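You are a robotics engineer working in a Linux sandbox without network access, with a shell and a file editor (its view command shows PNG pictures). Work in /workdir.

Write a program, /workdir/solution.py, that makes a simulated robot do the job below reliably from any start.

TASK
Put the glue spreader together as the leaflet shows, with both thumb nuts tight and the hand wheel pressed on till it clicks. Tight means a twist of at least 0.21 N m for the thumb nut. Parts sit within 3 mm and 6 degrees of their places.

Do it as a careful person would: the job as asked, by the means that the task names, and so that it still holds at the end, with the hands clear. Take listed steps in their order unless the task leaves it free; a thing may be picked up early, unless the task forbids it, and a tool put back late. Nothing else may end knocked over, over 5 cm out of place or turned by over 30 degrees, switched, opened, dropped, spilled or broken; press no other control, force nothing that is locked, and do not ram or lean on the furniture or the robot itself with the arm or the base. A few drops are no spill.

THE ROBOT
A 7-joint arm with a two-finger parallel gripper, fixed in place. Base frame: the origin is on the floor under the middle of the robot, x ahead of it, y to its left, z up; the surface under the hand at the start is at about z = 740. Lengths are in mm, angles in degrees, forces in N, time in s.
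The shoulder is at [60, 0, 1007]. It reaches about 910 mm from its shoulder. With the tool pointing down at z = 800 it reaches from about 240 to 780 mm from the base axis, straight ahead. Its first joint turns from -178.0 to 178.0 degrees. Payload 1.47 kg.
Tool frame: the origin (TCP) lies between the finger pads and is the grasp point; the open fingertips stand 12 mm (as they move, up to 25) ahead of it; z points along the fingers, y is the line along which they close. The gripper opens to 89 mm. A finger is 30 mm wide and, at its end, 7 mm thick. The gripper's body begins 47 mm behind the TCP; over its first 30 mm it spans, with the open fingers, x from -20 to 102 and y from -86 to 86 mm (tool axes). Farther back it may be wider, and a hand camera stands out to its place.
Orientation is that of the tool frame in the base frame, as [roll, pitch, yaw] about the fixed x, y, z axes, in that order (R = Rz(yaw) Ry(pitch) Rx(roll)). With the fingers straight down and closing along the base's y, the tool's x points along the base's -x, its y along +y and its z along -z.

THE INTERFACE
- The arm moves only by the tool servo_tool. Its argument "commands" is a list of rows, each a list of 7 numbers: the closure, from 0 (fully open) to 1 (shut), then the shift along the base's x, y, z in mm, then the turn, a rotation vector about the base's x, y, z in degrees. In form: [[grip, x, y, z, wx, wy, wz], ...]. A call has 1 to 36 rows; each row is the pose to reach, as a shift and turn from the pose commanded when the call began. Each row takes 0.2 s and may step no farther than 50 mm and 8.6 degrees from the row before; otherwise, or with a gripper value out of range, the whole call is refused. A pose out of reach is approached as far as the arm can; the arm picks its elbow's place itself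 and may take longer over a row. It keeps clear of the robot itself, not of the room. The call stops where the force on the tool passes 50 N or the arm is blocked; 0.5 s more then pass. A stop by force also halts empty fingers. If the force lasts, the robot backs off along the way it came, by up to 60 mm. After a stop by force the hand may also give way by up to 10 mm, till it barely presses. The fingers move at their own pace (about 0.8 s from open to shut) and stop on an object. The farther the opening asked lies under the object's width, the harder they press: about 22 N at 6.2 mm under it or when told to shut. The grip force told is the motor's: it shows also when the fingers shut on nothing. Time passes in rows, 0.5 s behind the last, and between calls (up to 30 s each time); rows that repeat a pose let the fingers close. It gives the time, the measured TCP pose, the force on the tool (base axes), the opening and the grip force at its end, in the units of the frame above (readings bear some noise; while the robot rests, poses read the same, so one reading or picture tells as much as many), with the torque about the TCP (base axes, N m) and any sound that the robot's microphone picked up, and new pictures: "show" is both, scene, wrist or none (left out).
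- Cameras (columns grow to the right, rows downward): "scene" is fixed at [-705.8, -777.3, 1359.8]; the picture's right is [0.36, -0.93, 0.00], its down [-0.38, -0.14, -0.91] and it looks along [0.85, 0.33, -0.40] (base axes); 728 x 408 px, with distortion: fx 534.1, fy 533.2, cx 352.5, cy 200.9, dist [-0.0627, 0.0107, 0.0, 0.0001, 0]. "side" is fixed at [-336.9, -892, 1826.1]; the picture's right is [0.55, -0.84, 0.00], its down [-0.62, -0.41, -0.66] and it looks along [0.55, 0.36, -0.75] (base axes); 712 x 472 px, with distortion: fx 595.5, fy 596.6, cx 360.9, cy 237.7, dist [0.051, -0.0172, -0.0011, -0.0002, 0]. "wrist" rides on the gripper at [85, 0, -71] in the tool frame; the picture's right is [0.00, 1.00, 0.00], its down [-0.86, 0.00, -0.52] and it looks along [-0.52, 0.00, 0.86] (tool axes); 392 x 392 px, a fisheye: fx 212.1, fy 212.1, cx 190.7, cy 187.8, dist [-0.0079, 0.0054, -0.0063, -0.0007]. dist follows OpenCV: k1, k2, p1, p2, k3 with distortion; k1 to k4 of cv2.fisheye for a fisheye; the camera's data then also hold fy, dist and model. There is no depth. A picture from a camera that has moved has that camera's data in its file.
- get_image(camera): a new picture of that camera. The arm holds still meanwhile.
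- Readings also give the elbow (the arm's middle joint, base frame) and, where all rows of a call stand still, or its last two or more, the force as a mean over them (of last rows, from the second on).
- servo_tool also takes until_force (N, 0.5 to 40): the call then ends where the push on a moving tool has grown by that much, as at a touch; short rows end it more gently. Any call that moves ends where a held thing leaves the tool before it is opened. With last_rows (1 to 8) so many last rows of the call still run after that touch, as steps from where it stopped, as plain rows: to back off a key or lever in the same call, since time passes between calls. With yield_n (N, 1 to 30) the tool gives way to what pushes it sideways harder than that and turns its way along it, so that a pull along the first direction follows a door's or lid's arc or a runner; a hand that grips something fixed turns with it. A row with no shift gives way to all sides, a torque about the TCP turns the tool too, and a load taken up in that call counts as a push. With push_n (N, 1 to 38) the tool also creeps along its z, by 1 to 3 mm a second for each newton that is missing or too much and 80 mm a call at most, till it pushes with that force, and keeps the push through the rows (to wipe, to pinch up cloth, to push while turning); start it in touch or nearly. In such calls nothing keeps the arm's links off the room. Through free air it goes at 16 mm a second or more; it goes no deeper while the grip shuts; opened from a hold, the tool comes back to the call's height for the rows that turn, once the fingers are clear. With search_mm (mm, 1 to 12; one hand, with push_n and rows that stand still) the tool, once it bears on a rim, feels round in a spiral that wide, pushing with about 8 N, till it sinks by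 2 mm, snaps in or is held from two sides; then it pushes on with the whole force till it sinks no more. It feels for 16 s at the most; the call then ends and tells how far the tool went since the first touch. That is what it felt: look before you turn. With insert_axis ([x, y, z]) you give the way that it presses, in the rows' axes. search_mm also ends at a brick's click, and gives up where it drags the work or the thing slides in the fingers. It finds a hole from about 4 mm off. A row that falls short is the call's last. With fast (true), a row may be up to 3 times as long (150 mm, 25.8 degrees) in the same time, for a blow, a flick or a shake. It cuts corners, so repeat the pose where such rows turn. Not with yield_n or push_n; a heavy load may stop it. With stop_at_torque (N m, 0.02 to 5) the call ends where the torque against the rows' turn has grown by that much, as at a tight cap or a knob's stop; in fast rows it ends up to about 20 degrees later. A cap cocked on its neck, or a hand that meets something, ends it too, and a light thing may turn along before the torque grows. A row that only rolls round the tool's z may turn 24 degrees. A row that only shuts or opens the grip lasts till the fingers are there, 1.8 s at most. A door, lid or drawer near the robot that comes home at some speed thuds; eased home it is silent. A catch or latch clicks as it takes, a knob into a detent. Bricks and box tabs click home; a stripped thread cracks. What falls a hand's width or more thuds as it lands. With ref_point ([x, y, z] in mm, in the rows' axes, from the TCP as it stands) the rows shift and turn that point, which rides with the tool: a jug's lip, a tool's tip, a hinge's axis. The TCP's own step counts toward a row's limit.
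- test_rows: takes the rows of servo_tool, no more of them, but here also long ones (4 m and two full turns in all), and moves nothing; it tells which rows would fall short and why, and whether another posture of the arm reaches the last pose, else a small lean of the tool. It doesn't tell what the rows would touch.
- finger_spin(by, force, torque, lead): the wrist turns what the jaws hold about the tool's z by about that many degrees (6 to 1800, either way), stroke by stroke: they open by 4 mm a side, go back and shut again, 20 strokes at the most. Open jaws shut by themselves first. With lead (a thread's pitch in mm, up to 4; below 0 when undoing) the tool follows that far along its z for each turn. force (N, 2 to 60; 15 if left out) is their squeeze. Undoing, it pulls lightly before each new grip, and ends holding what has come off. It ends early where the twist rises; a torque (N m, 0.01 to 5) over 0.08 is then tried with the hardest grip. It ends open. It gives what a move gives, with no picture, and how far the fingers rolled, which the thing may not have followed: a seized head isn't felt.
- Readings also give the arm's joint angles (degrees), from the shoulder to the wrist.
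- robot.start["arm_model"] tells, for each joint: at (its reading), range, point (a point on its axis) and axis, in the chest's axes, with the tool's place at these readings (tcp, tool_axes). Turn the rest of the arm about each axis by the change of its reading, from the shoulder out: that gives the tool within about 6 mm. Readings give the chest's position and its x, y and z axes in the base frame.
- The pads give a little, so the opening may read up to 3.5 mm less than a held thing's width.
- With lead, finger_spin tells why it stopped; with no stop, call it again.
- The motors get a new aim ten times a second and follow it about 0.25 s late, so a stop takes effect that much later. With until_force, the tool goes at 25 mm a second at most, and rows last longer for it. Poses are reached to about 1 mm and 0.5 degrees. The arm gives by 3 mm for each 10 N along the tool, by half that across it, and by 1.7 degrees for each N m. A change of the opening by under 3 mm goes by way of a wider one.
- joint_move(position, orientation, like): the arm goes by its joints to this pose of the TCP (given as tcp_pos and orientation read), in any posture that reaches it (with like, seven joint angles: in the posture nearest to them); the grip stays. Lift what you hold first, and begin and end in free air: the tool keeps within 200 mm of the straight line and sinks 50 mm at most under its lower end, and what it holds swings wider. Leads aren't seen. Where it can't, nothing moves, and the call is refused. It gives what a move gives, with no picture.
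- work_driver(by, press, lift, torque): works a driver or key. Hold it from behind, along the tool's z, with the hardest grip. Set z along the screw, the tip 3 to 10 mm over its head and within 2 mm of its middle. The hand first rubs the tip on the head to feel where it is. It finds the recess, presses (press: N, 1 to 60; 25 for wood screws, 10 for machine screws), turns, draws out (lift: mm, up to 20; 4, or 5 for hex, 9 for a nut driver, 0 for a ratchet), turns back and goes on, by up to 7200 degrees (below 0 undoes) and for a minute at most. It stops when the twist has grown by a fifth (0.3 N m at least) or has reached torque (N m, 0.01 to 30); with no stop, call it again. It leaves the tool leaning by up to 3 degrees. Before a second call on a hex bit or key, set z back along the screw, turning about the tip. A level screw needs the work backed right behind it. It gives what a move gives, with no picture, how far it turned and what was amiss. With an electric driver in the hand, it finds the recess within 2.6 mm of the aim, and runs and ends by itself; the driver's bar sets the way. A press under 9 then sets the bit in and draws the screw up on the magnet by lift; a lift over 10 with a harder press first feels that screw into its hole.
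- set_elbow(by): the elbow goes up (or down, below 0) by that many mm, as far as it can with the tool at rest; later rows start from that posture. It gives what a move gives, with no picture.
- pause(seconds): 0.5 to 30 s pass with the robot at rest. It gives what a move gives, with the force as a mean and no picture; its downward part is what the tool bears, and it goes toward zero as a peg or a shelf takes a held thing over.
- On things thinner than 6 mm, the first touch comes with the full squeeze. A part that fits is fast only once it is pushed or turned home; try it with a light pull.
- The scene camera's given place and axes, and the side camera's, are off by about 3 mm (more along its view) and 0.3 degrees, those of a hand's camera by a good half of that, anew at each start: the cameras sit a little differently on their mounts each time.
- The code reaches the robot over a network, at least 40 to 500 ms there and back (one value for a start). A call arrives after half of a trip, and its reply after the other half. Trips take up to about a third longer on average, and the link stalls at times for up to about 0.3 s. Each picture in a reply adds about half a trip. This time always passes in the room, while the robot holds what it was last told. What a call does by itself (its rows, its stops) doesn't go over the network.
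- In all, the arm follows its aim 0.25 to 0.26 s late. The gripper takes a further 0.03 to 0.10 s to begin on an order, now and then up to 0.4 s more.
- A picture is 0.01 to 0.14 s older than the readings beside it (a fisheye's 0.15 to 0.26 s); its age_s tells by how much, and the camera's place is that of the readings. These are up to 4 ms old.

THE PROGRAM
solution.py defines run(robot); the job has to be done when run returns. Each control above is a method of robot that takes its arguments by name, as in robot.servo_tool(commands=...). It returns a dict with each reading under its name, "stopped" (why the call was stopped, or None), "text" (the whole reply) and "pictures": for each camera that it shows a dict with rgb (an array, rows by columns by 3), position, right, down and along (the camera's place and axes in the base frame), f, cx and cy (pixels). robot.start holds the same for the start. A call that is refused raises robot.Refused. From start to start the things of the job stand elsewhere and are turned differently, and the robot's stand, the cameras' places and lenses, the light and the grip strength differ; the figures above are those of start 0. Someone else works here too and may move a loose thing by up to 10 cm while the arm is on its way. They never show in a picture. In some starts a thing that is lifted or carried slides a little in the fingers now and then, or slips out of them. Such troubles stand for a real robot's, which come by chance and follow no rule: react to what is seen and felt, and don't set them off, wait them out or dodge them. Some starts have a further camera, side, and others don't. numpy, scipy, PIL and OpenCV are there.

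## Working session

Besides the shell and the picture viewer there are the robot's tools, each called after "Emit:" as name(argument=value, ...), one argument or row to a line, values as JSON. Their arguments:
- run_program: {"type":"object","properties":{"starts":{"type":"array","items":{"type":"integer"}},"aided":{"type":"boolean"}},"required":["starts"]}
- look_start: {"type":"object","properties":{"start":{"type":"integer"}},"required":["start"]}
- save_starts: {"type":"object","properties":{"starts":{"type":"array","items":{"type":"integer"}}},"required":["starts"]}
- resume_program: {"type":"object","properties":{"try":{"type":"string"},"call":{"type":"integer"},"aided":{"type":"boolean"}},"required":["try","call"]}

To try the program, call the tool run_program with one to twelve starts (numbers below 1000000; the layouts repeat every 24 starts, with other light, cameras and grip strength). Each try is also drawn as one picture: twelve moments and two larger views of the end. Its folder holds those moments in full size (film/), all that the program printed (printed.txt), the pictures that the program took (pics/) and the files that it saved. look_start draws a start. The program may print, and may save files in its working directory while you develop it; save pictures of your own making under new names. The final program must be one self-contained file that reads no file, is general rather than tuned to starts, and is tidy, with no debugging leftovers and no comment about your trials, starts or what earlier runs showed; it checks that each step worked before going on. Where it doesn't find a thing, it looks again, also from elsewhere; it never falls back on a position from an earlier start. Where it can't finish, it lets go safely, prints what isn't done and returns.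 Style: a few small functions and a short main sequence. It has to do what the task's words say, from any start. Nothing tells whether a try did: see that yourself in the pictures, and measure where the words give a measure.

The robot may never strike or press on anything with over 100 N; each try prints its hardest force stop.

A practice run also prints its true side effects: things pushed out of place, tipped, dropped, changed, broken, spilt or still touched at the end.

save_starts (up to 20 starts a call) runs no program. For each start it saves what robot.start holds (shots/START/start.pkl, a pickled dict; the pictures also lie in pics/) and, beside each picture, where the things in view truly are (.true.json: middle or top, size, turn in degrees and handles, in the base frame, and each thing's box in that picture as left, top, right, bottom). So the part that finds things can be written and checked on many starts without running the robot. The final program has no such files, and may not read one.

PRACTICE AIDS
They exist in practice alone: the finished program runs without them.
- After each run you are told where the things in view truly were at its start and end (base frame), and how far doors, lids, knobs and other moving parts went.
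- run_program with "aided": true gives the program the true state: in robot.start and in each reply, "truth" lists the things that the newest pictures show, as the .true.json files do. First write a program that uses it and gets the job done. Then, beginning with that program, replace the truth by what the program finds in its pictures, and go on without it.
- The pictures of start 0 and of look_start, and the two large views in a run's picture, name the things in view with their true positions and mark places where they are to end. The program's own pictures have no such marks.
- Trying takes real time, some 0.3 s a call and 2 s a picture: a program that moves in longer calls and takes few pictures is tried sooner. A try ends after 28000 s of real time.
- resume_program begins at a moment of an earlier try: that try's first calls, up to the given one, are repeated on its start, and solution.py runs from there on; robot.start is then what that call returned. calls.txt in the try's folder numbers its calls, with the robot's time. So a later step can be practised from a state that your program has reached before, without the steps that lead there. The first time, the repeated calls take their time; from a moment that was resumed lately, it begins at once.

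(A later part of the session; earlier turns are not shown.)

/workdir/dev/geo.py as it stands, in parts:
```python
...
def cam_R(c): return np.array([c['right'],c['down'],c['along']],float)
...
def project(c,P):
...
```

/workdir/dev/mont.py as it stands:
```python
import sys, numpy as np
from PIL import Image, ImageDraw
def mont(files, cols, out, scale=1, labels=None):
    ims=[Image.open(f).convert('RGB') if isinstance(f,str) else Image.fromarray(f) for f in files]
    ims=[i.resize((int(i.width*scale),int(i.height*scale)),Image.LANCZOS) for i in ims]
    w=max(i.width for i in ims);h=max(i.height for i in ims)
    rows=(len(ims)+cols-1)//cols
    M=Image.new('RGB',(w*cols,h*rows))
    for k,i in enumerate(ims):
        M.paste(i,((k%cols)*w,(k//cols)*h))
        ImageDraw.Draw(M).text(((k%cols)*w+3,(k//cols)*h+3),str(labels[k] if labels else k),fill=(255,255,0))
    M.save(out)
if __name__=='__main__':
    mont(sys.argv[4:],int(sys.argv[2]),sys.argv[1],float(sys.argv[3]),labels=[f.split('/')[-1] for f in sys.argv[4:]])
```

View /workdir/dev/m.png

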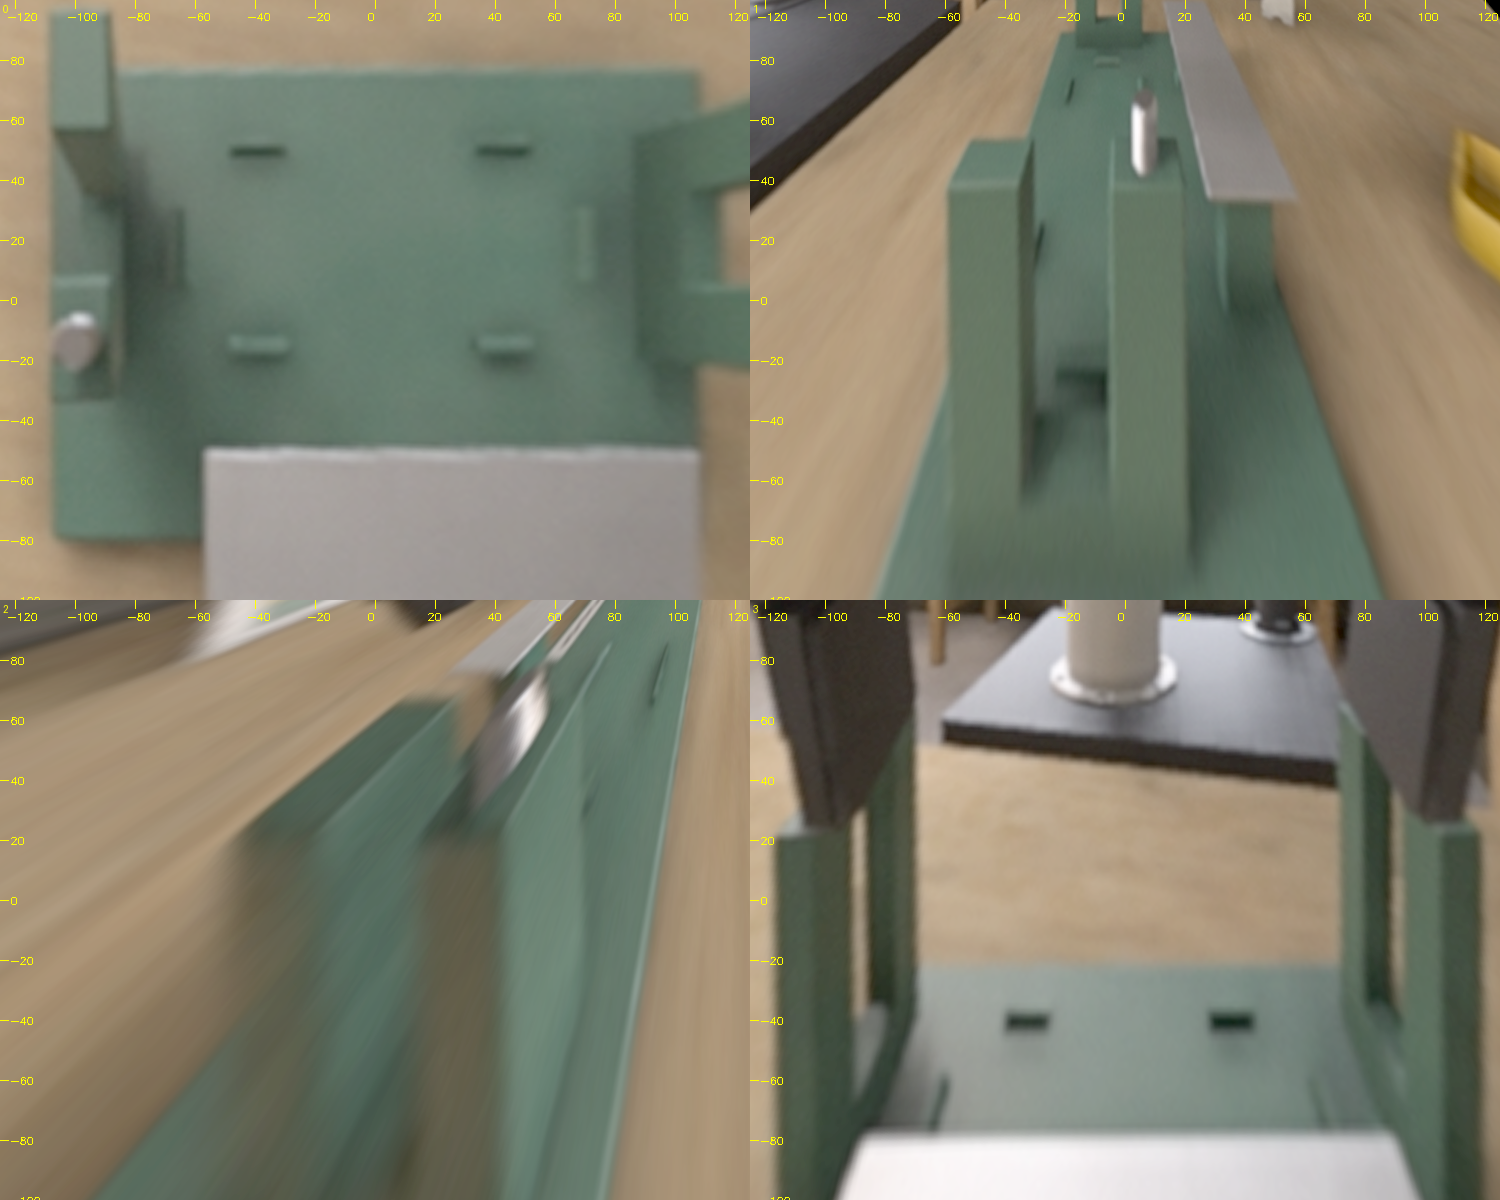

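```bash
mkdir -p /workdir/src; cd /workdir/src; cat > 10_geometry.py <<'E'
import itertools

import cv2
import numpy as np
from scipy.spatial.transform import Rotation

# ---------------------------------------------------------------- geometry

X, Y, Z = np.eye(3)


def rot(vector):
    """Rotation matrix of a rotation vector in degrees."""
    return cv2.Rodrigues(np.radians(np.asarray(vector, float)))[0]


def rot_vector(matrix):
    return np.degrees(Rotation.from_matrix(matrix).as_rotvec())


def pose(position=(0, 0, 0), turn=(0, 0, 0)):
    """4x4 pose from a position and a rotation vector or matrix."""
    result = np.eye(4)
    result[:3, :3] = rot(turn) if np.ndim(turn) == 1 else turn
    result[:3, 3] = position
    return result


def inv(T):
    return pose(-T[:3, :3].T @ T[:3, 3], T[:3, :3].T)


def apply(T, points):
    return np.asarray(points, float) @ T[:3, :3].T + T[:3, 3]


def shifted(T, shift):
    return pose(T[:3, 3] + shift, T[:3, :3])


def turned(T, turn, about=None):
    """T turned by a rotation vector in base axes, about a point or its own origin."""
    about = T[:3, 3] if about is None else np.asarray(about, float)
    return pose(about, turn) @ shifted(T, -about)


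def norm(v):
    return np.linalg.norm(v, axis=-1)


def unit(v):
    return v / (np.linalg.norm(v, axis=-1, keepdims=True) + 1e-12)


def bearing_of(v):
    return np.degrees(np.arctan2(v[1], v[0]))


def heading(angle):
    return rot(Z * angle)[:, 0]


def wrap(angle, period=360):
    return (angle + period / 2) % period - period / 2


def angle_between(a, b):
    return np.degrees(np.arccos(np.clip(unit(a) @ unit(b), -1, 1)))


E
cat > 20_shapes.py <<'E'
# ---------------------------------------------------------------- shapes

class Solid:
    """Convex body between two rings of corners; a smooth one shows only its outline."""

    def __init__(self, low, high, smooth=False, drawn=True):
        middle = (low.mean(0) + high.mean(0)) / 2
        after, high_after = np.roll(low, -1, 0), np.roll(high, -1, 0)
        sides = unit(np.cross(after - low, high - low))
        sides *= np.sign(((low - middle) * sides).sum(1))[:, None]
        cap = np.tile(unit(high.mean(0) - low.mean(0)), (len(low), 1))
        self.normals = np.r_[sides, cap[:1], -cap[:1]]
        self.offsets = (self.normals * np.r_[low, high[:1], low[:1]]).sum(1)
        self.corners = np.r_[low, high]
        self.edges = [(low, after, sides, -cap, False), (high, high_after, sides, cap, False),
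                      (low, high, sides, np.roll(sides, 1, 0), smooth)] if drawn else []

    def depth(self, points):
        """How far points lie inside (below 0: outside)."""
        return (self.offsets - points @ self.normals.T).min(-1)

    def crossing(self, origin, rays):
        """Where the rays origin + t * ray enter and leave the body."""
        rate = rays @ self.normals.T
        t = (self.offsets - origin @ self.normals.T) / np.where(abs(rate) < 1e-9, 1e-9, rate)
        return np.where(rate <= -1e-9, t, -np.inf).max(1), np.where(rate > -1e-9, t, np.inf).min(1)


def ring(centre, radius, axis=2, corners=48, arc=(0, 360)):
    angles = np.radians(np.linspace(*arc, corners + 1))
    flat = np.c_[radius * np.cos(angles), radius * np.sin(angles), 0 * angles]
    return np.roll(flat, axis + 1, 1) + centre


def box(xs, ys, zs, drawn=True):
    outline = [(xs[i], ys[j]) for i, j in ((0, 0), (1, 0), (1, 1), (0, 1))]
    return Solid(*(np.c_[outline, np.full(4, z)].astype(float) for z in zs), drawn=drawn)


def rod(axis, span, radius, at=(0, 0, 0), end_radius=None, corners=48):
    ends = [np.add(at, np.eye(3)[axis] * s) for s in span]
    radii = radius, end_radius or radius
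    return Solid(*(ring(e, r, axis, corners)[:-1] for e, r in zip(ends, radii)), smooth=corners > 12)


def mark(line, normal):
    """A line on a face, such as the rim of a hole."""
    normals = np.tile(normal, (len(line) - 1, 1)).astype(float)
    return line[:-1], line[1:], normals, normals, False


class Shape:
    """A part as a set of solids, with points spread along its edges."""

    def __init__(self, solids, marks=(), step=3.0):
        self.solids = solids
        groups = [(e, s) for s in solids for e in s.edges] + [(m, None) for m in marks]
        columns = []
        for (start, end, left, right, smooth), owner in groups:
            length = norm(end - start)
            count = np.maximum(1, np.round(length / step)).astype(int)
            edge = np.repeat(np.arange(len(count)), count)
            share = np.concatenate([(np.arange(n) + 0.5) / n for n in count])
            points = start[edge] + share[:, None] * (end - start)[edge]
            free = np.ones(len(edge), bool)
            for other in solids:
                if owner is not None and other is not owner:
                    free &= other.depth(points) < -0.2
            free &= (length[edge] > step / 2) | (edge % max(1, int(step / length.mean())) == 0)
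            columns.append([c[free] for c in (points, unit(end - start)[edge], left[edge], right[edge],
                                              np.full(len(edge), smooth))])
        self.points, self.tangents, self.left, self.right, self.smooth = map(np.concatenate, zip(*columns))
        self.corners = np.concatenate([s.corners for s in solids])

    def hides(self, eye, points, margin=1.0):
        """Which points the shape hides from the eye (all in the shape's axes)."""
        rays = points - eye
        hidden, length = np.zeros(len(points), bool), norm(rays)
        for solid in self.solids:
            enter, leave = solid.crossing(eye, rays)
            hidden |= ((np.minimum(leave, 1) - enter) * length > margin) & (leave > 0)
        return hidden

    def seen_from(self, eye):
        """Indices of the edge points that an eye sees."""
        rays = unit(eye - self.points)
        left, right = (rays * self.left).sum(1), (rays * self.right).sum(1)
        shown = np.flatnonzero(np.where(self.smooth, left * right < 0, np.maximum(left, right) > 0.05))
        return shown[~self.hides(eye, self.points[shown], np.where(self.smooth[shown], 6, 1))]


E
cat > ../dev/dimfit.py <<'E'
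import sys,pickle
sys.path.insert(0,'/workdir/dev')
exec(open('/workdir/src/10_geometry.py').read()); exec(open('/workdir/src/20_shapes.py').read())
import geo
from mont import mont
np.set_printoptions(suppress=True,precision=2,linewidth=160)
def camT(c):
    return pose(c['position'],Rotation.from_matrix(geo.cam_R(c).T).as_matrix())
def proj(c,T,P):
    d=dict(c);d['position']=T[:3,3];d['right'],d['down'],d['along']=T[:3,:3].T
    return geo.project(d,P)
FING=Shape([box((-16,16),(s*43.5,s*58),(-60,13)) for s in (1,-1)]+[box((-22,22),(s*40,s*90),(-80,-18)) for s in (1,-1)]+[box((-40,40),(-70,70),(-150,-44))])
def measure(c,uv,n,L):
    im=c.setdefault('flt',(c['rgb'].astype(np.float32)/255)**1.0)
    s=np.arange(-L-1,L+1.01,0.5); t=n[:,::-1]*[1,-1]
    prof=0
    for k in (-1,0,1):
        q=(uv[:,None]+s[None,:,None]*n[:,None]+k*t[:,None]).astype(np.float32)
        prof=prof+cv2.remap(im,q[...,0],q[...,1],cv2.INTER_CUBIC)/3
    g=norm(prof[:,2:]-prof[:,:-2]); s=s[1:-1]
    pk=(g[:,1:-1]>=g[:,2:])&(g[:,1:-1]>g[:,:-2])
    sc=np.where(pk,g[:,1:-1]*np.exp(-.5*(s[1:-1]/(L*.7))**2),0)
    j=sc.argmax(1)+1;i=np.arange(len(j))
    a,b,cc=g[i,j-1],g[i,j],g[i,j+1]
    off=s[j]+0.5*np.clip(0.5*(a-cc)/(a-2*b+cc-1e-9),-.5,.5)
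    return off,np.where(sc.max(1)>0,b,0)
def fit(jobs,cam0=np.zeros(6),Ls=(6,4,3,2,2,1.5),camfree=True,verbose=True):
    """jobs: list of dict(views,build,dims,free,T,dof)"""
    cam=cam0.copy()
    for L in Ls:
        cols=6; blocks=[]
        for J in jobs:
            J['c0']=cols; cols+=len(J['dof'])+len(J['free'])
        rowsJ=[];rowsr=[];rowsw=[]
        for J in jobs:
            sh=J['build'](J['dims']); J['shape']=sh
            dP=[]
            for k in J['free']:
                for e in (0.01,-0.01,0.002,-0.002):
                    s2=J['build']({**J['dims'],k:J['dims'][k]+e})
                    if len(s2.points)==len(sh.points) and abs(s2.points-sh.points).max()<0.05: dP.append((s2.points-sh.points)/e);break
                else: dP.append(0*sh.points); print('no diff',k)
            for c in J['views']:
                C=camT(c)@pose(cam[:3],cam[3:]); T=J['T']
                idx=sh.seen_from(apply(inv(T),C[:3,3])); P=apply(T,sh.points[idx])
                H=inv(pose(c['tcp'],c['R']))
                uv=proj(c,C,P)
                ok=(norm(uv-[191,188])<205)&(uv.min(1)>6)&(uv.max(1)<386)
                if J.get('fing',True): ok&=~FING.hides(apply(H,C[:3,3]),apply(H,P))
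                idx,P,uv=idx[ok],P[ok],uv[ok]
                if len(idx)==0: continue
                tg=proj(c,C,P+sh.tangents[idx]@T[:3,:3].T*.1)-uv; n=unit(tg)[:,::-1]*[1,-1]
                off,g=measure(c,uv,n,L)
                Jm=np.zeros((len(idx),cols)); f=lambda C_,P_:((proj(c,C_,P_)-uv)*n).sum(1)
                for k in range(6):
                    e=np.eye(6)[k]*.01; Jm[:,k]=f(C@pose(e[:3],e[3:]),P)/.01
                q=J['c0']
                for k in J['dof']:
                    e=np.eye(6)[k]*.01; Jm[:,q]=f(C,apply(T@pose(e[:3],e[3:]),sh.points[idx]))/.01;q+=1
                for d in dP: Jm[:,q]=f(C,P+.01*d[idx]@T[:3,:3].T)/.01;q+=1
                rowsJ.append(Jm);rowsr.append(off);rowsw.append(np.clip((g-.01)/.05,0,1))
                c['dbg']=(uv,n,off,g)
        A=np.concatenate(rowsJ);r=np.concatenate(rowsr);w0=np.concatenate(rowsw);x=np.zeros(cols)
        pr=np.full(cols,0.05);pr[:3]=.05 if camfree else 1e6;pr[3:6]=2 if camfree else 1e6
        for it in range(8):
            w=w0/(1+((r-A@x)/max(.3,L/6))**2); N=A.T@(A*w[:,None])+np.diag(pr); x=np.linalg.solve(N,A.T@(w*r))
        cam+=x[:6]
        for J in jobs:
            q=J['c0'];e=np.zeros(6);e[J['dof']]=x[q:q+len(J['dof'])];J['T']=J['T']@pose(e[:3],e[3:]);q+=len(J['dof'])
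            for k in J['free']: J['dims'][k]+=x[q];q+=1
    res=(r-A@x)
    if verbose:
        print('cam',cam,'median res',np.median(abs(res[w0>.5])).round(3),len(r))
        for J in jobs: print(J['T'][:3,3],rot_vector(J['T'][:3,:3]),{k:round(float(J['dims'][k]),2) for k in J['free']})
    return cam
def draw(c,w=392,sc=3,ctr=(191,188)):
    im=cv2.resize((255*(c['rgb']/255.)**.7).astype(np.uint8),None,fx=sc,fy=sc,interpolation=cv2.INTER_CUBIC)
    uv,n,off,g=c['dbg']
    for p,o,gg in zip(uv,off,g): cv2.circle(im,tuple(np.round((p+.5)*sc-.5).astype(int)),1,(0,255,255) if abs(o)<.5 and gg>.02 else (255,0,0),-1)
    x0=max(0,ctr[0]-w//2);y0=max(0,ctr[1]-w//2)
    return im[y0*sc:(y0+w)*sc,x0*sc:(x0+w)*sc][::-1,::-1].copy()
def load(run,name=None): return [s for s in pickle.load(open(f'/workdir/runs/{run}/shots.pkl','rb')) if name is None or s['tag'][0]==name]
E
cat > ../dev/fit_frame.py <<'E'
from dimfit import *
def frame(d):
    g=type('g',(),d)
    S=[box((-g.bx,g.bx),(g.by0,g.by1),(0,g.bz)),box((-g.tx,g.tx),(g.ty0,g.ty1),(g.tz-3,g.tz))]
    for s in (1,-1):
        xs=(s*g.px0,s*g.px1)
        S+=[box(xs,(t*g.py0,t*g.py1),(g.bz,g.pz)) for t in (1,-1)]
        S+=[box(xs,(-g.py0,g.py0),(g.bz,g.sz)),rod(2,(g.pz,g.stz),g.sr,(s*g.sx,s*g.sy,0),corners=24)]
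        S+=[box((s*g.l0,s*g.l1),(t*g.ly0,t*g.ly1),(g.bz,g.lz)) for t in (1,-1)]
        S+=[box((s*g.m0,s*g.m1),(-g.my,g.my),(g.bz,g.lz))]
        S+=[box((s*g.g0,s*g.g1),(g.gy0,g.gy1),(g.bz,g.tz-3))]
    return Shape(S)
D=dict(bx=108,by0=-96,by1=62,bz=10,tx=60,ty0=-96,ty1=-56,tz=78,px0=84,px1=96,py0=13.5,py1=38,pz=135,sz=30,stz=158,sr=4,sx=90,sy=25,l0=32,l1=50,ly0=30,ly1=34,lz=14,m0=65,m1=69,my=12,g0=43,g1=55,gy0=-86,gy1=-66)
if __name__=='__main__':
    V=load('005_start5')
    J=dict(views=V,build=frame,dims=D,free=[k for k in D],T=pose([437,89,740],[0,0,101])@pose([0,17,0]),dof=[0,1,5])
    J['free'].remove('by1')
    fit([J],Ls=(8,8,6,4,3,2,2,1.5,1.5))
    print(apply(J['T'],[0,-17,0]))
    mont([draw(V[i],300,3) for i in (0,7,9,12)],2,'m.png')
E
cd ../dev; python3 fit_frame.py
```

```text
cam [  0.02  -0.03 -19.48  -0.07   0.25   0.13] median res 0.258 14025
[416.62  84.91 740.  ] [  0.   0. 101.] {'bx': 116.57, 'by0': -103.62, 'bz': 7.19, 'tx': 67.12, 'ty0': -104.66, 'ty1': -60.05, 'tz': 81.24, 'px0': 91.53, 'px1': 103.64, 'py0': 15.44, 'py1': 39.29, 'pz': 142.48, 'sz': 36.25, 'stz': 164.17, 'sr': 3.95, 'sx': 96.92, 'sy': 26.66, 'l0': 33.95, 'l1': 52.77, 'ly0': 34.96, 'ly1': 34.95, 'lz': 13.31, 'm0': 68.65, 'm1': 74.99, 'my': 12.11, 'g0': 48.95, 'g1': 59.47, 'gy0': -96.78, 'gy1': -72.11}
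[433.31  88.16 740.  ]
```

View /workdir/dev/m.png

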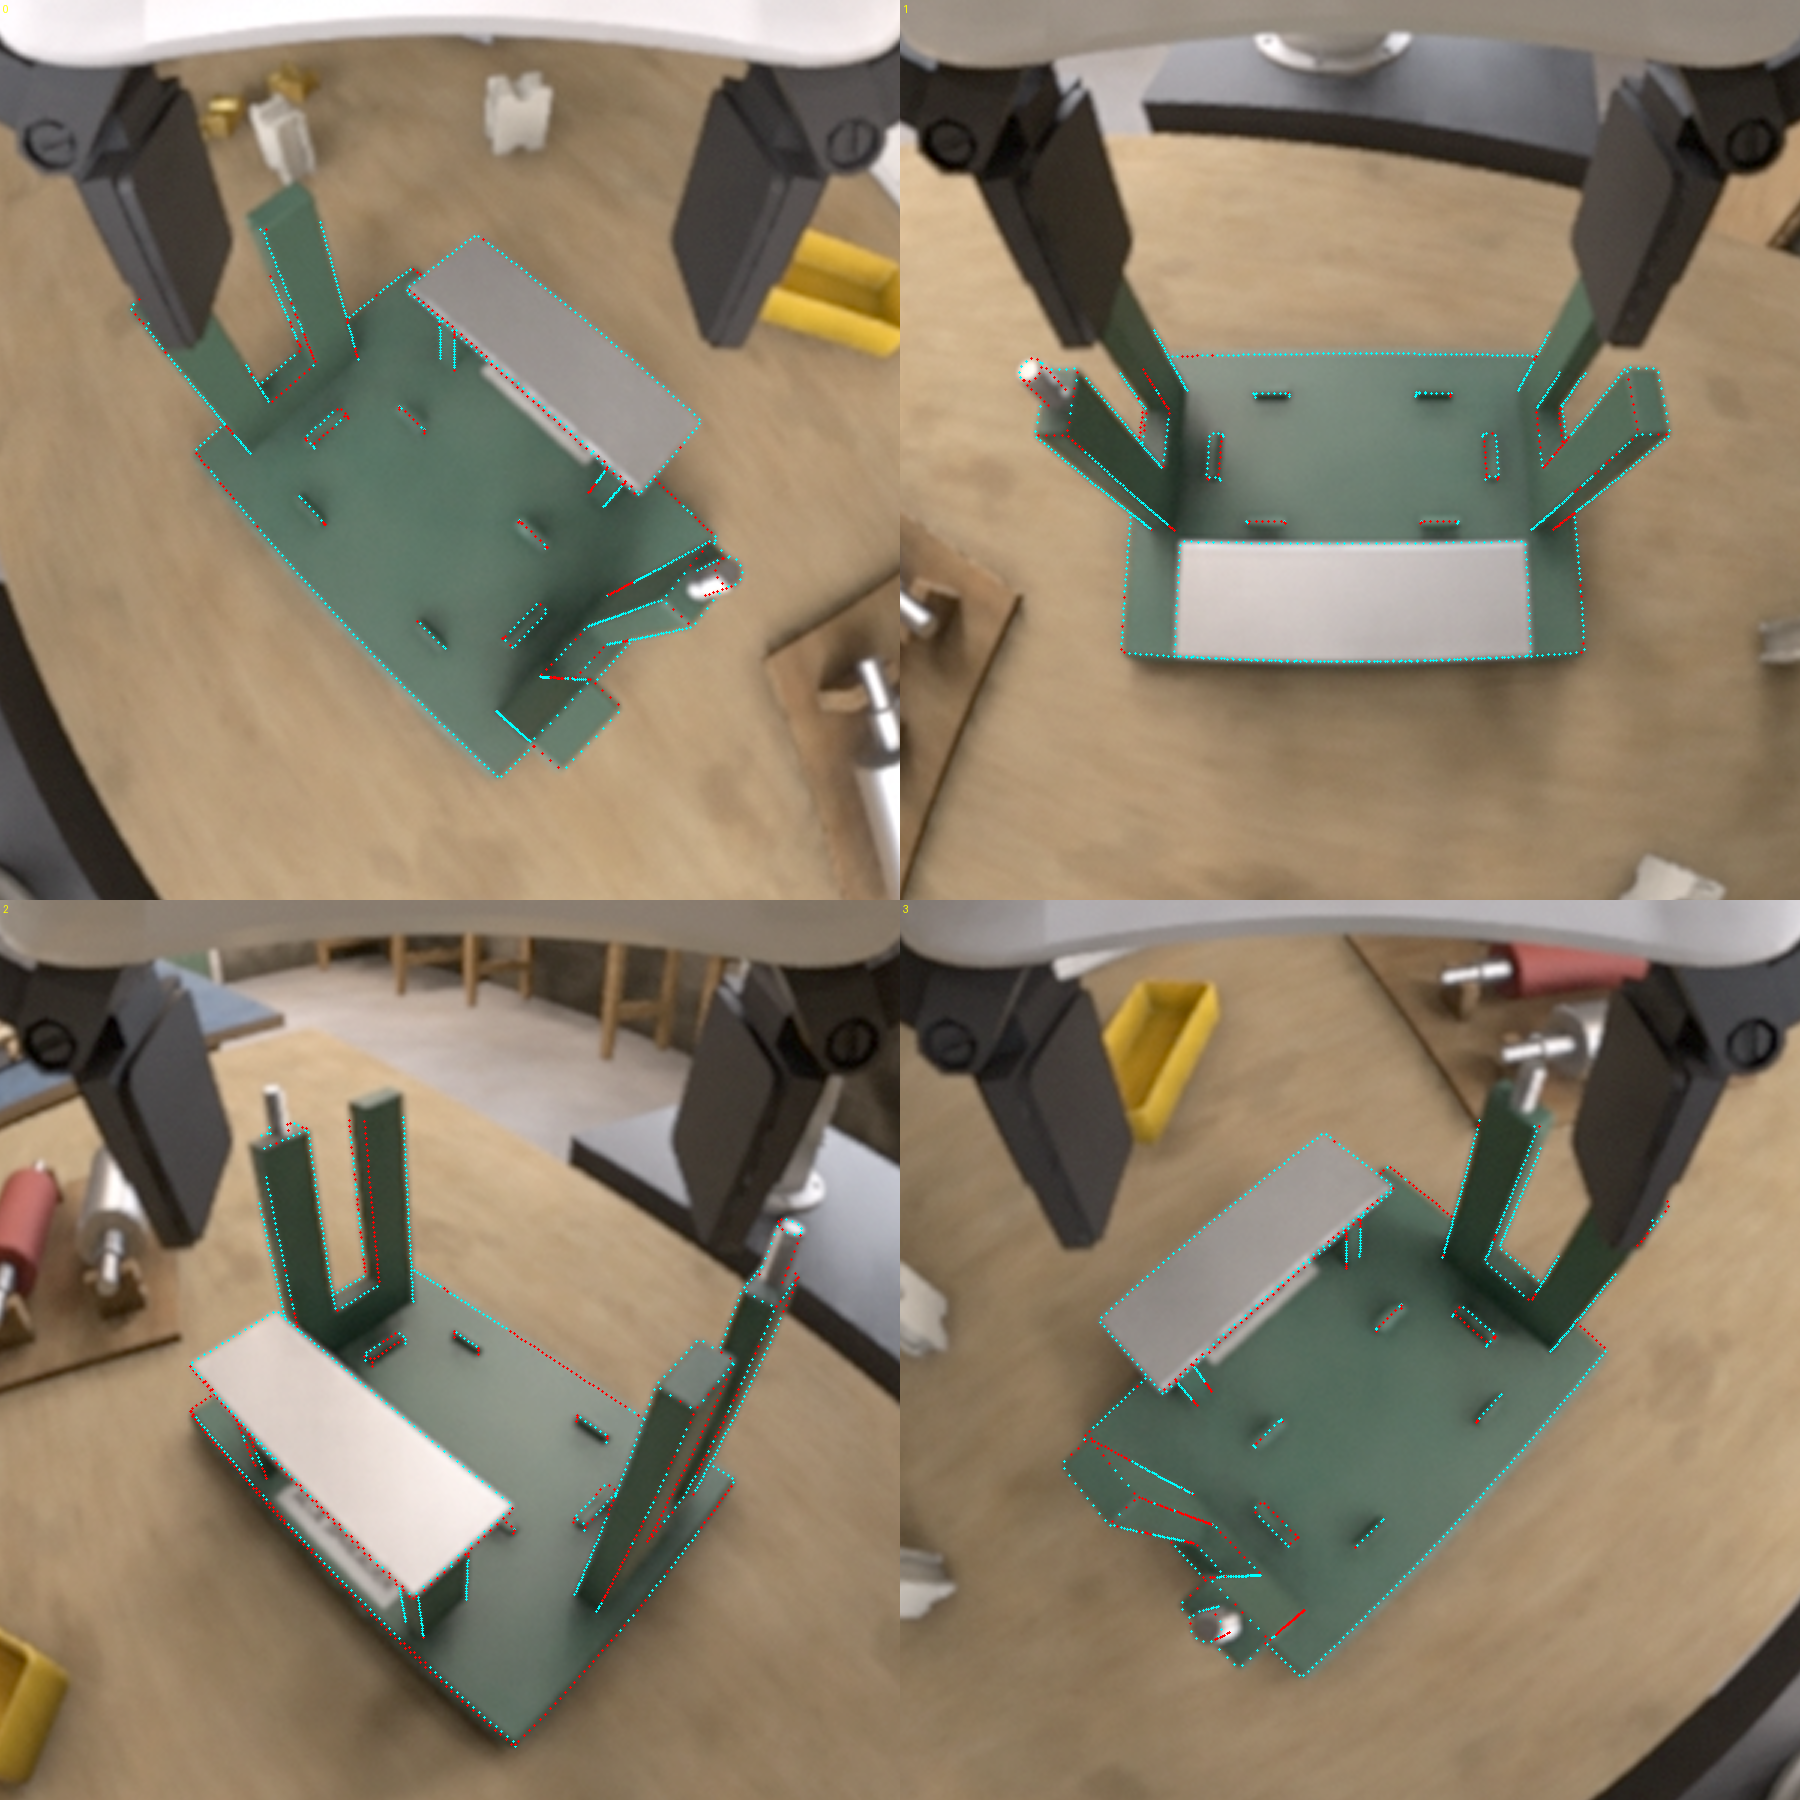

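```bash
cd /workdir/dev; sed -i 's/^FING=.*/FING=Shape([box((-16,16),(s*43.5,s*58),(-60,13)) for s in (1,-1)]+[box((-16,16),(s*45,s*90),(-80,-18)) for s in (1,-1)]+[box((-30,30),(-60,60),(-150,-46))])/' dimfit.py
cat > t.py <<'E'
from fit_frame import *
D.update(tx=62,tz=80,px0=84,px1=96,pz=134,sz=36,stz=157.5,ly0=30.5,ly1=33.5,lz=15)
for V,T in ((load('005_start5'),pose([437,89,740],[0,0,101])),(load('004_start17')[:13]+[load('004_start17')[i] for i in (13,19,20)],pose([547,120,740],[0,0,87]))):
    J=dict(views=V,build=frame,dims=dict(D),free=[k for k in D if k not in('bx','by1','by0')],T=T@pose([0,17,0]),dof=[0,1,5])
    J['dims']['ax']=0
    J['build']=lambda d:frame({**d,'by0':-96+d['ax'],'by1':62+d['ax']}); J['free'].append('ax')
    fit([J],Ls=(6,4,3,2,2,1.5,1.5))
    print(apply(J['T'],[0,-17+J['dims']['ax'],0]))
E
python3 t.py
```

```text
cam [ 0.02 -0.26 -2.   -0.16  0.25  0.14] median res 0.266 14134
[418.02  85.21 740.  ] [  0.     0.   100.99] {'bz': 12.55, 'tx': 62.48, 'ty0': -97.44, 'ty1': -55.92, 'tz': 81.22, 'px0': 85.2, 'px1': 96.47, 'py0': 14.37, 'py1': 36.55, 'pz': 138.1, 'sz': 39.52, 'stz': 158.52, 'sr': 3.86, 'sx': 90.45, 'sy': 25.08, 'l0': 31.58, 'l1': 49.07, 'ly0': 32.49, 'ly1': 32.5, 'lz': 18.21, 'm0': 63.8, 'm1': 69.75, 'my': 11.24, 'g0': 45.56, 'g1': 55.32, 'gy0': -90.07, 'gy1': -67.07, 'ax': -4.21}
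[438.84  89.25 740.  ]
cam [-1.25 -2.03  3.97 -0.29  0.14  0.08] median res 0.314 14169
[527.87 120.94 740.  ] [ 0.    0.   86.62] {'bz': 10.53, 'tx': 62.11, 'ty0': -97.36, 'ty1': -55.91, 'tz': 79.98, 'px0': 84.75, 'px1': 96.06, 'py0': 13.97, 'py1': 36.64, 'pz': 137.28, 'sz': 39.34, 'stz': 156.85, 'sr': 3.82, 'sx': 90.1, 'sy': 25.09, 'l0': 31.54, 'l1': 48.41, 'ly0': 32.27, 'ly1': 32.26, 'lz': 17.69, 'm0': 63.26, 'm1': 69.12, 'my': 11.61, 'g0': 45.5, 'g1': 54.69, 'gy0': -89.73, 'gy1': -66.59, 'ax': -2.35}
[547.19 119.8  740.  ]
```

```bash
cd /workdir/dev; sed -i 's|(c\[.rgb.\].astype(np.float32)/255)\*\*1.0|(c["rgb"].astype(np.float32)/255)**GAM[0]|; s/^def camT/GAM=[1.0]\ndef camT/' dimfit.py
cat > t.py <<'E'
from fit_frame import *
D.update({'bz': 12, 'tx': 62.2, 'ty0': -97.4, 'ty1': -56, 'tz': 80.5, 'px0': 85, 'px1': 96.3, 'py0': 14.1, 'py1': 36.6, 'pz': 137.7, 'sz': 39.5, 'stz': 157.5, 'sr': 3.86, 'sx': 90.3, 'sy': 25.08, 'l0': 31.58, 'l1': 49.07, 'ly0': 31, 'ly1': 34, 'lz': 18, 'm0': 65, 'm1': 68, 'my': 11.24, 'g0': 45.56, 'g1': 55.32, 'gy0': -90.07, 'gy1': -67.07,'by0':-99,'by1':59})
for g in (1,2.2):
  GAM[0]=g
  for V,T,c0 in ((load('005_start5'),pose([418,85.2,740],[0,0,101]),[0,-.3,-2,-.16,.25,.14]),(load('004_start17')[:13]+[load('004_start17')[i] for i in (13,19,20)],pose([527.9,120.9,740],[0,0,86.6]),[-1.25,-2,3,-.29,.14,.08])):
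    J=dict(views=V,build=frame,dims=dict(D),free=[k for k in D if k not in('bx','l0','l1','ly0','ly1','m0','m1','my','lz')],T=T,dof=[0,1,5])
    cam=fit([J],cam0=np.array(c0),Ls=(3,2,2,1.5,1.5))
    if g==1:
      for c in V[::2]:
        K=dict(views=[c],build=frame,dims=J['dims'],free=[],T=J['T'],dof=[])
        c2=fit([K],cam0=cam,Ls=(2,1.5,1.5),verbose=False); uv,n,off,gg=c['dbg']
        print(c2-cam,np.median(abs(off[gg>.05])).round(2),c['age_s'])
E
python3 t.py
```

```text
cam [ 0.08 -0.22 -1.89 -0.14  0.23  0.17] median res 0.271 14038
[417.98  85.22 740.  ] [  0.     0.   100.96] {'by0': -96.56, 'by1': 57.75, 'bz': 12.49, 'tx': 62.47, 'ty0': -97.46, 'ty1': -55.95, 'tz': 81.14, 'px0': 85.2, 'px1': 96.46, 'py0': 14.37, 'py1': 36.55, 'pz': 138.0, 'sz': 39.4, 'stz': 158.39, 'sr': 3.81, 'sx': 90.31, 'sy': 24.95, 'g0': 45.52, 'g1': 55.32, 'gy0': -90.09, 'gy1': -67.1}
[ 0.16  0.24 -0.05  0.08 -0.04 -0.04] 0.23 0.155
[ 0.66  1.04  0.4   0.3  -0.1  -0.14] 0.35 0.18
[-0.74  0.4   0.11  0.08  0.13 -0.02] 0.15 0.169
[-0.36  0.32  0.18  0.05  0.07  0.04] 0.19 0.168
[-0.23 -0.95  0.08 -0.24  0.04  0.02] 0.14 0.16
[-0.03 -0.17 -0.27 -0.04 -0.01 -0.05] 0.23 0.166
[ 0.44 -0.01 -0.26 -0.03 -0.14 -0.15] 0.19 0.152
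cam [-1.29 -1.94  4.68 -0.27  0.16  0.09] median res 0.336 14245
[527.91 120.97 740.  ] [ 0.    0.   86.63] {'by0': -97.7, 'by1': 59.25, 'bz': 10.49, 'tx': 61.96, 'ty0': -97.19, 'ty1': -55.84, 'tz': 79.75, 'px0': 84.51, 'px1': 95.79, 'py0': 13.93, 'py1': 36.54, 'pz': 137.05, 'sz': 39.39, 'stz': 156.6, 'sr': 3.81, 'sx': 89.85, 'sy': 24.99, 'g0': 45.41, 'g1': 54.53, 'gy0': -89.81, 'gy1': -66.53}
[ 0.22  0.76  0.69  0.2  -0.13  0.03] 0.31 0.215
[ 0.1  -0.52  0.72 -0.1  -0.05 -0.19] 0.33 0.219
[ 0.14  0.15 -0.25  0.09 -0.06  0.06] 0.25 0.22
[ 1.09 -0.44 -0.02 -0.12 -0.18 -0.04] 0.23 0.223
[-1.   -0.75 -0.03 -0.12  0.23  0.16] 0.23 0.215
[-0.68  0.47  0.22 -0.03  0.07  0.12] 0.27 0.241
[-0.46  0.48 -0.04  0.12  0.09 -0.06] 0.26 0.221
[-0.26  2.95  1.6   0.72  0.   -0.  ] 0.21 0.228
cam [ 0.13  0.09 -0.85 -0.06  0.22  0.17] median res 0.252 14126
[418.07  85.25 740.  ] [  0.     0.   100.95] {'by0': -95.62, 'by1': 57.69, 'bz': 12.83, 'tx': 61.79, 'ty0': -96.69, 'ty1': -56.04, 'tz': 81.07, 'px0': 84.66, 'px1': 96.19, 'py0': 13.8, 'py1': 36.85, 'pz': 137.84, 'sz': 40.32, 'stz': 157.18, 'sr': 3.96, 'sx': 90.33, 'sy': 25.12, 'g0': 44.85, 'g1': 55.18, 'gy0': -89.86, 'gy1': -66.55}
cam [-1.   -2.18  4.01 -0.34  0.09  0.08] median res 0.305 13994
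[527.89 120.9  740.  ] [ 0.    0.   86.64] {'by0': -97.6, 'by1': 59.76, 'bz': 11.34, 'tx': 61.85, 'ty0': -97.15, 'ty1': -56.13, 'tz': 80.12, 'px0': 84.69, 'px1': 95.85, 'py0': 13.7, 'py1': 36.92, 'pz': 137.55, 'sz': 40.35, 'stz': 156.7, 'sr': 3.71, 'sx': 90.1, 'sy': 25.01, 'g0': 44.96, 'g1': 54.43, 'gy0': -89.53, 'gy1': -66.6}
```

```bash
cd /workdir/dev; sed -i 's/^GAM=.*/GAM=[2.2]/' dimfit.py
python3 - <<'E'
import re
s=open('dimfit.py').read()
s=s.replace("return off,np.where(sc.max(1)>0,b,0)","lev=norm(prof[i,j+1])+.02\n    return off,np.where(sc.max(1)>0,b/lev**.55/2.2*1.3,0)")
open('dimfit.py','w').write(s)
E
cat > fit_parts.py <<'E'
from dimfit import *
def bearing(d):
    g=type('g',(),d);S=[];M=[]
    for s in (1,-1):
        S+=[box((s*g.x0,s*g.x1),(t*g.r,t*g.y1),(0,g.h)) for t in (1,-1)]
        S+=[box((-g.x0,g.x0),(s*g.r,s*g.y0),(0,g.h))]
        M+=[mark(ring((s*g.x1,0,g.h),g.r,0,12,(180,360)),X*s)]
        if g.h>30: M+=[mark(ring((s*g.x1,0,0),g.r,0,12,(0,180)),X*s)]
    S+=[box((-g.x1,g.x1),(-g.r,g.r),(0,g.h-g.r),drawn=False)]
    return Shape(S,M,1.5)
def pan(d):
    g=type('g',(),d)
    def rr(a,b,r,z): return np.concatenate([ring((sx*(a-r),sy*(b-r),z),r,2,4,(k*90,k*90+90)) for k,(sx,sy) in enumerate(((1,1),(-1,1),(-1,-1),(1,-1)))])
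    inner=rr(g.a-g.w,g.b-g.w,g.r-g.w,g.h)
    return Shape([Solid(rr(g.a0,g.b0,g.r,0),rr(g.a,g.b,g.r,g.h),True)],[mark(np.r_[inner,inner[:1]],Z)])
def bridge(d):
    g=type('g',(),d)
    S=[box((-g.x0,g.x0),(-g.w,g.w),(g.zb,g.h))];M=[]
    for s in (1,-1):
        S+=[box((s*g.x0,s*g.x1),(-g.y,g.y),(g.z0,g.h)),box((s*g.f0,s*g.f1),(-g.fy,g.fy),(0,g.z0))]
        M+=[mark(ring((s*g.hx,s*g.hy,g.h),g.hr,2,16),Z)]
    return Shape(S,M)
def nut(d):
    g=type('g',(),d)
    return Shape([Solid(*(ring((0,0,z),g.R,2,10,(18,378))[:-1] for z in (g.z0,g.h))),rod(2,(0,g.z0),g.rc)],[mark(ring((0,0,g.h),g.r,2,16),Z)],1.5)
def wheel(d):
    g=type('g',(),d)
    return Shape([rod(0,(-g.t,g.t),g.R),rod(0,(g.hb,-g.t),g.hr),rod(0,(g.t,g.k0),2.5,(0,0,-g.e),g.kr),rod(0,(g.k0,g.k1),g.kr,(0,0,-g.e))],[],2)
def roller(d):
    g=type('g',(),d)
    S=[rod(0,(-g.b,g.b),g.R),rod(0,(-g.s,-g.b),g.rs),rod(0,(g.b,g.s),g.rs),rod(0,(-g.j,-g.s),g.rj),rod(0,(g.s,g.j1),g.rj)]
    if 'e' in d: S+=[rod(0,(g.j1,g.e0),g.re),rod(0,(g.e0,g.e),g.re,end_radius=g.re1)]
    return Shape(S,[],2)
def job(V,b,d,fix,T,dof=[0,1,5]): return dict(views=V,build=b,dims=d,free=[k for k in d if k not in fix],T=T,dof=dof)
if __name__=='__main__':
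    r='005_start15'
    J=[job(load(r,'brass bearing'),bearing,dict(x0=6.5,x1=10.5,y0=13,y1=17,r=6.5,h=18),['y1'],pose([433,495,740],[0,0,103])),
       job(load(r,'tall bearing'),bearing,dict(x0=6.5,x1=10.5,y0=13,y1=17,r=6.5,h=50),[],pose([301,288,740],[0,0,63])),
       job(load(r,'glue pan'),pan,dict(a=63,b=29,a0=62,b0=28,r=6,h=32,w=2),['a'],pose([481,169,740],[0,0,-177]))]
    fit(J,Ls=(6,5,4,3,2,2,1.5,1.5))
    r='005_start21'
    K=[job(load(r,'top bridge'),bridge,dict(x0=76,x1=105,w=11,y=37,zb=22,z0=22,h=30,f0=84,f1=96,fy=11,hx=90,hy=25,hr=4.6),['x1'],pose([521,175,740],[0,0,-37])),
       job(load(r,'thumb nut'),nut,dict(R=15,z0=5,h=17,rc=8,r=4.3),[],pose([332,-282,740],[0,0,19]))]
    fit(K,Ls=(8,6,5,4,3,2,2,1.5,1.5))
    mont([draw(J[0]['views'][2],100,4),draw(J[1]['views'][1],100,4),draw(J[2]['views'][5],200,2),draw(K[0]['views'][1],200,2,(270,188)),draw(K[0]['views'][6],200,2,(130,188)),draw(K[1]['views'][5],100,4)],3,'m.png')
E
python3 fit_parts.py
```

```text
cam [ 0.33 -0.35 -3.22 -0.26 -0.01  0.01] median res 0.293 11149
[432.73 495.59 740.  ] [  0.     0.   103.42] {'x0': 7.02, 'x1': 10.67, 'y0': 13.02, 'r': 7.03, 'h': 18.22}
[300.38 287.67 740.  ] [ 0.    0.   62.88] {'x0': 6.82, 'x1': 10.64, 'y0': 13.11, 'y1': 17.27, 'r': 6.62, 'h': 51.03}
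[480.76 170.09 740.  ] [  -0.     -0.   -176.62] {'b': 28.15, 'a0': 63.75, 'b0': 28.67, 'r': 6.77, 'h': 32.02, 'w': 0.03}
cam [ 0.82 -1.03 -1.78 -0.28  0.08 -0.01] median res 0.223 7223
[520.7  175.19 740.  ] [  0.     0.   -37.16] {'x0': 75.53, 'w': 11.4, 'y': 36.73, 'zb': 30.15, 'z0': 29.73, 'h': 30.06, 'f0': 91.58, 'f1': 99.09, 'fy': 13.6, 'hx': 90.35, 'hy': 24.99, 'hr': 5.11}
[ 332.13 -282.37  740.  ] [ 0.    0.   18.82] {'R': 15.09, 'z0': 5.83, 'h': 16.91, 'rc': 8.89, 'r': 4.72}
```

View /workdir/dev/m.png

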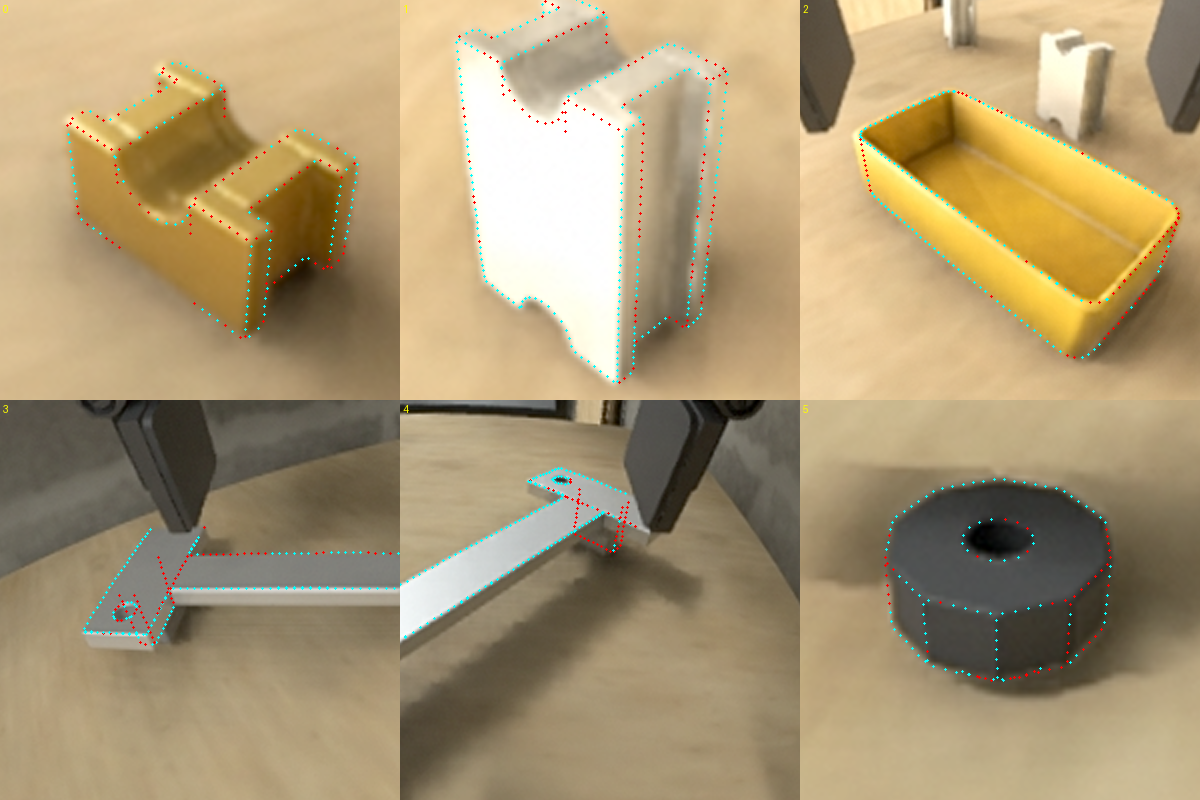

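```bash
cd /workdir/dev; cat > t.py <<'E'
from fit_parts import *
r='005_start21'
K=[job(load(r,'top bridge'),bridge,dict(x0=75.5,x1=105,w=11.4,y=36.8,zb=22,z0=22,h=30,f0=84,f1=96,fy=11,hx=90.3,hy=25,hr=5.1),['x1'],pose([520.7,175.2,740],[0,0,-37.16]))]
fit(K,cam0=np.array([.82,-1.03,-1.78,-.28,.08,0]),Ls=(2,2,1.5,1.5))
V=load('004_start17')[13:29]; V=[V[i] for i in (0,1,2,4,6,7,8,9,10,11,13,14,15)]
G=job(V,roller,dict(b=58,R=24,s=79,rs=9,j=104,rj=6,j1=108,e0=120,e=128,re=4,re1=3),[],pose([509,-172,779],[0,0,-121])@pose([-12,0,0]),[0,1,2,5])
R=job(V,roller,dict(b=58,R=24,s=79,rs=9,j=104,rj=6,j1=104),['j'],pose([583,-202,779],[0,0,-121]),[0,1,2,5])
W=job(V,wheel,dict(t=6,R=28,hb=-10,hr=9,e=20,k0=15,k1=24,kr=5),[],pose([656,-245,787],[0,0,-121])@pose([-7,0,0]),[0,1,2,5])
fit([G,R,W],cam0=np.array([-1,-2.1,4,-.34,.09,.08]),Ls=(4,3,2,2,1.5,1.5),camfree=False)
Tr=R['T']; print('in rack',apply(inv(Tr),G['T'][:3,3]),apply(inv(Tr),W['T'][:3,3]))
V=load('005_start12')
W=job(V[:14],wheel,dict(W['dims']),[],pose([563,-58,787],[0,0,-76])@pose([-7,0,0]),[0,1,2,5])
G=job([dict(v) for v in V[14:]],roller,dict(G['dims']),['j'],pose([407,-111,779],[0,0,-76])@pose([-12,0,0]),[0,1,2,5])
R=job([dict(v) for v in V],roller,dict(R['dims']),['j','R','j1'],pose([481,-80,779],[0,0,-76]),[0,1,2,5])
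fit([R,G,W],Ls=(5,4,3,2,2,1.5,1.5))
Tr=R['T']; print('in rack',apply(inv(Tr),G['T'][:3,3]),apply(inv(Tr),W['T'][:3,3]))
def raw(c,w,sc,ctr):
    d=dict(c);d['dbg']=([],[],[],[]);return draw(d,w,sc,ctr)
mont([draw(K[0]['views'][1],100,4,(280,188)),raw(K[0]['views'][9],100,4,(280,170)),raw(K[0]['views'][6],100,4,(130,208)),draw(W['views'][6],133,3),
  draw(G['views'][0],133,3,(300,188)),draw(G['views'][0],133,3,(80,188)),raw(G['views'][0],80,5,(65,188)),raw(G['views'][2],80,5,(191,45))],4,'m.png')
E
python3 t.py
```

```text
cam [ 0.66 -0.79 -1.83 -0.22  0.13 -0.07] median res 0.235 4561
[520.67 175.14 740.  ] [  0.     0.   -37.09] {'x0': 75.51, 'w': 11.48, 'y': 36.77, 'zb': 21.96, 'z0': 22.13, 'h': 30.13, 'f0': 84.95, 'f1': 96.5, 'fy': 11.95, 'hx': 90.31, 'hy': 25.0, 'hr': 5.1}
no diff s
no diff s
cam [-1.   -2.1   4.   -0.34  0.09  0.08] median res 0.397 10575
[ 514.75 -160.6   778.82] [  -0.     -0.   -120.86] {'b': 54.92, 'R': 23.85, 's': 77.87, 'rs': 8.92, 'j': 104.04, 'rj': 5.82, 'j1': 112.38, 'e0': 113.73, 'e': 128.75, 're': 2.94, 're1': 1.53}
[ 583.46 -201.72  779.24] [  -0.     -0.   -120.93] {'b': 54.75, 'R': 23.87, 's': 77.67, 'rs': 8.87, 'rj': 5.94, 'j1': 103.53}
[ 659.21 -238.53  787.87] [  -0.     -0.   -120.88] {'t': 5.48, 'R': 27.99, 'hb': -9.74, 'hr': 9.98, 'e': 19.2, 'k0': 16.99, 'k1': 22.99, 'kr': 3.19}
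in rack [  0.04 -80.08  -0.41] [-7.35 83.9   8.63]
cam [ 0.58 -1.01  3.77 -0.1  -0.06 -0.06] median res 0.28 11355
[481.38 -79.5  779.  ] [  0.     0.   -75.56] {'b': 54.68, 's': 77.34, 'rs': 8.8, 'rj': 5.81}
[403.92 -99.43 778.75] [  0.     0.   -75.42] {'b': 54.52, 'R': 23.78, 's': 77.41, 'rs': 8.74, 'rj': 5.64, 'j1': 111.33, 'e0': 110.68, 'e': 129.52, 're': 3.83, 're1': 0.98}
[561.03 -51.73 787.19] [  0.     0.   -75.62] {'t': 5.47, 'R': 28.01, 'hb': -9.57, 'hr': 12.07, 'e': 21.35, 'k0': 15.05, 'k1': 22.45, 'kr': 4.57}
in rack [ -0.01 -79.99  -0.25] [-7.03 84.06  8.19]
```

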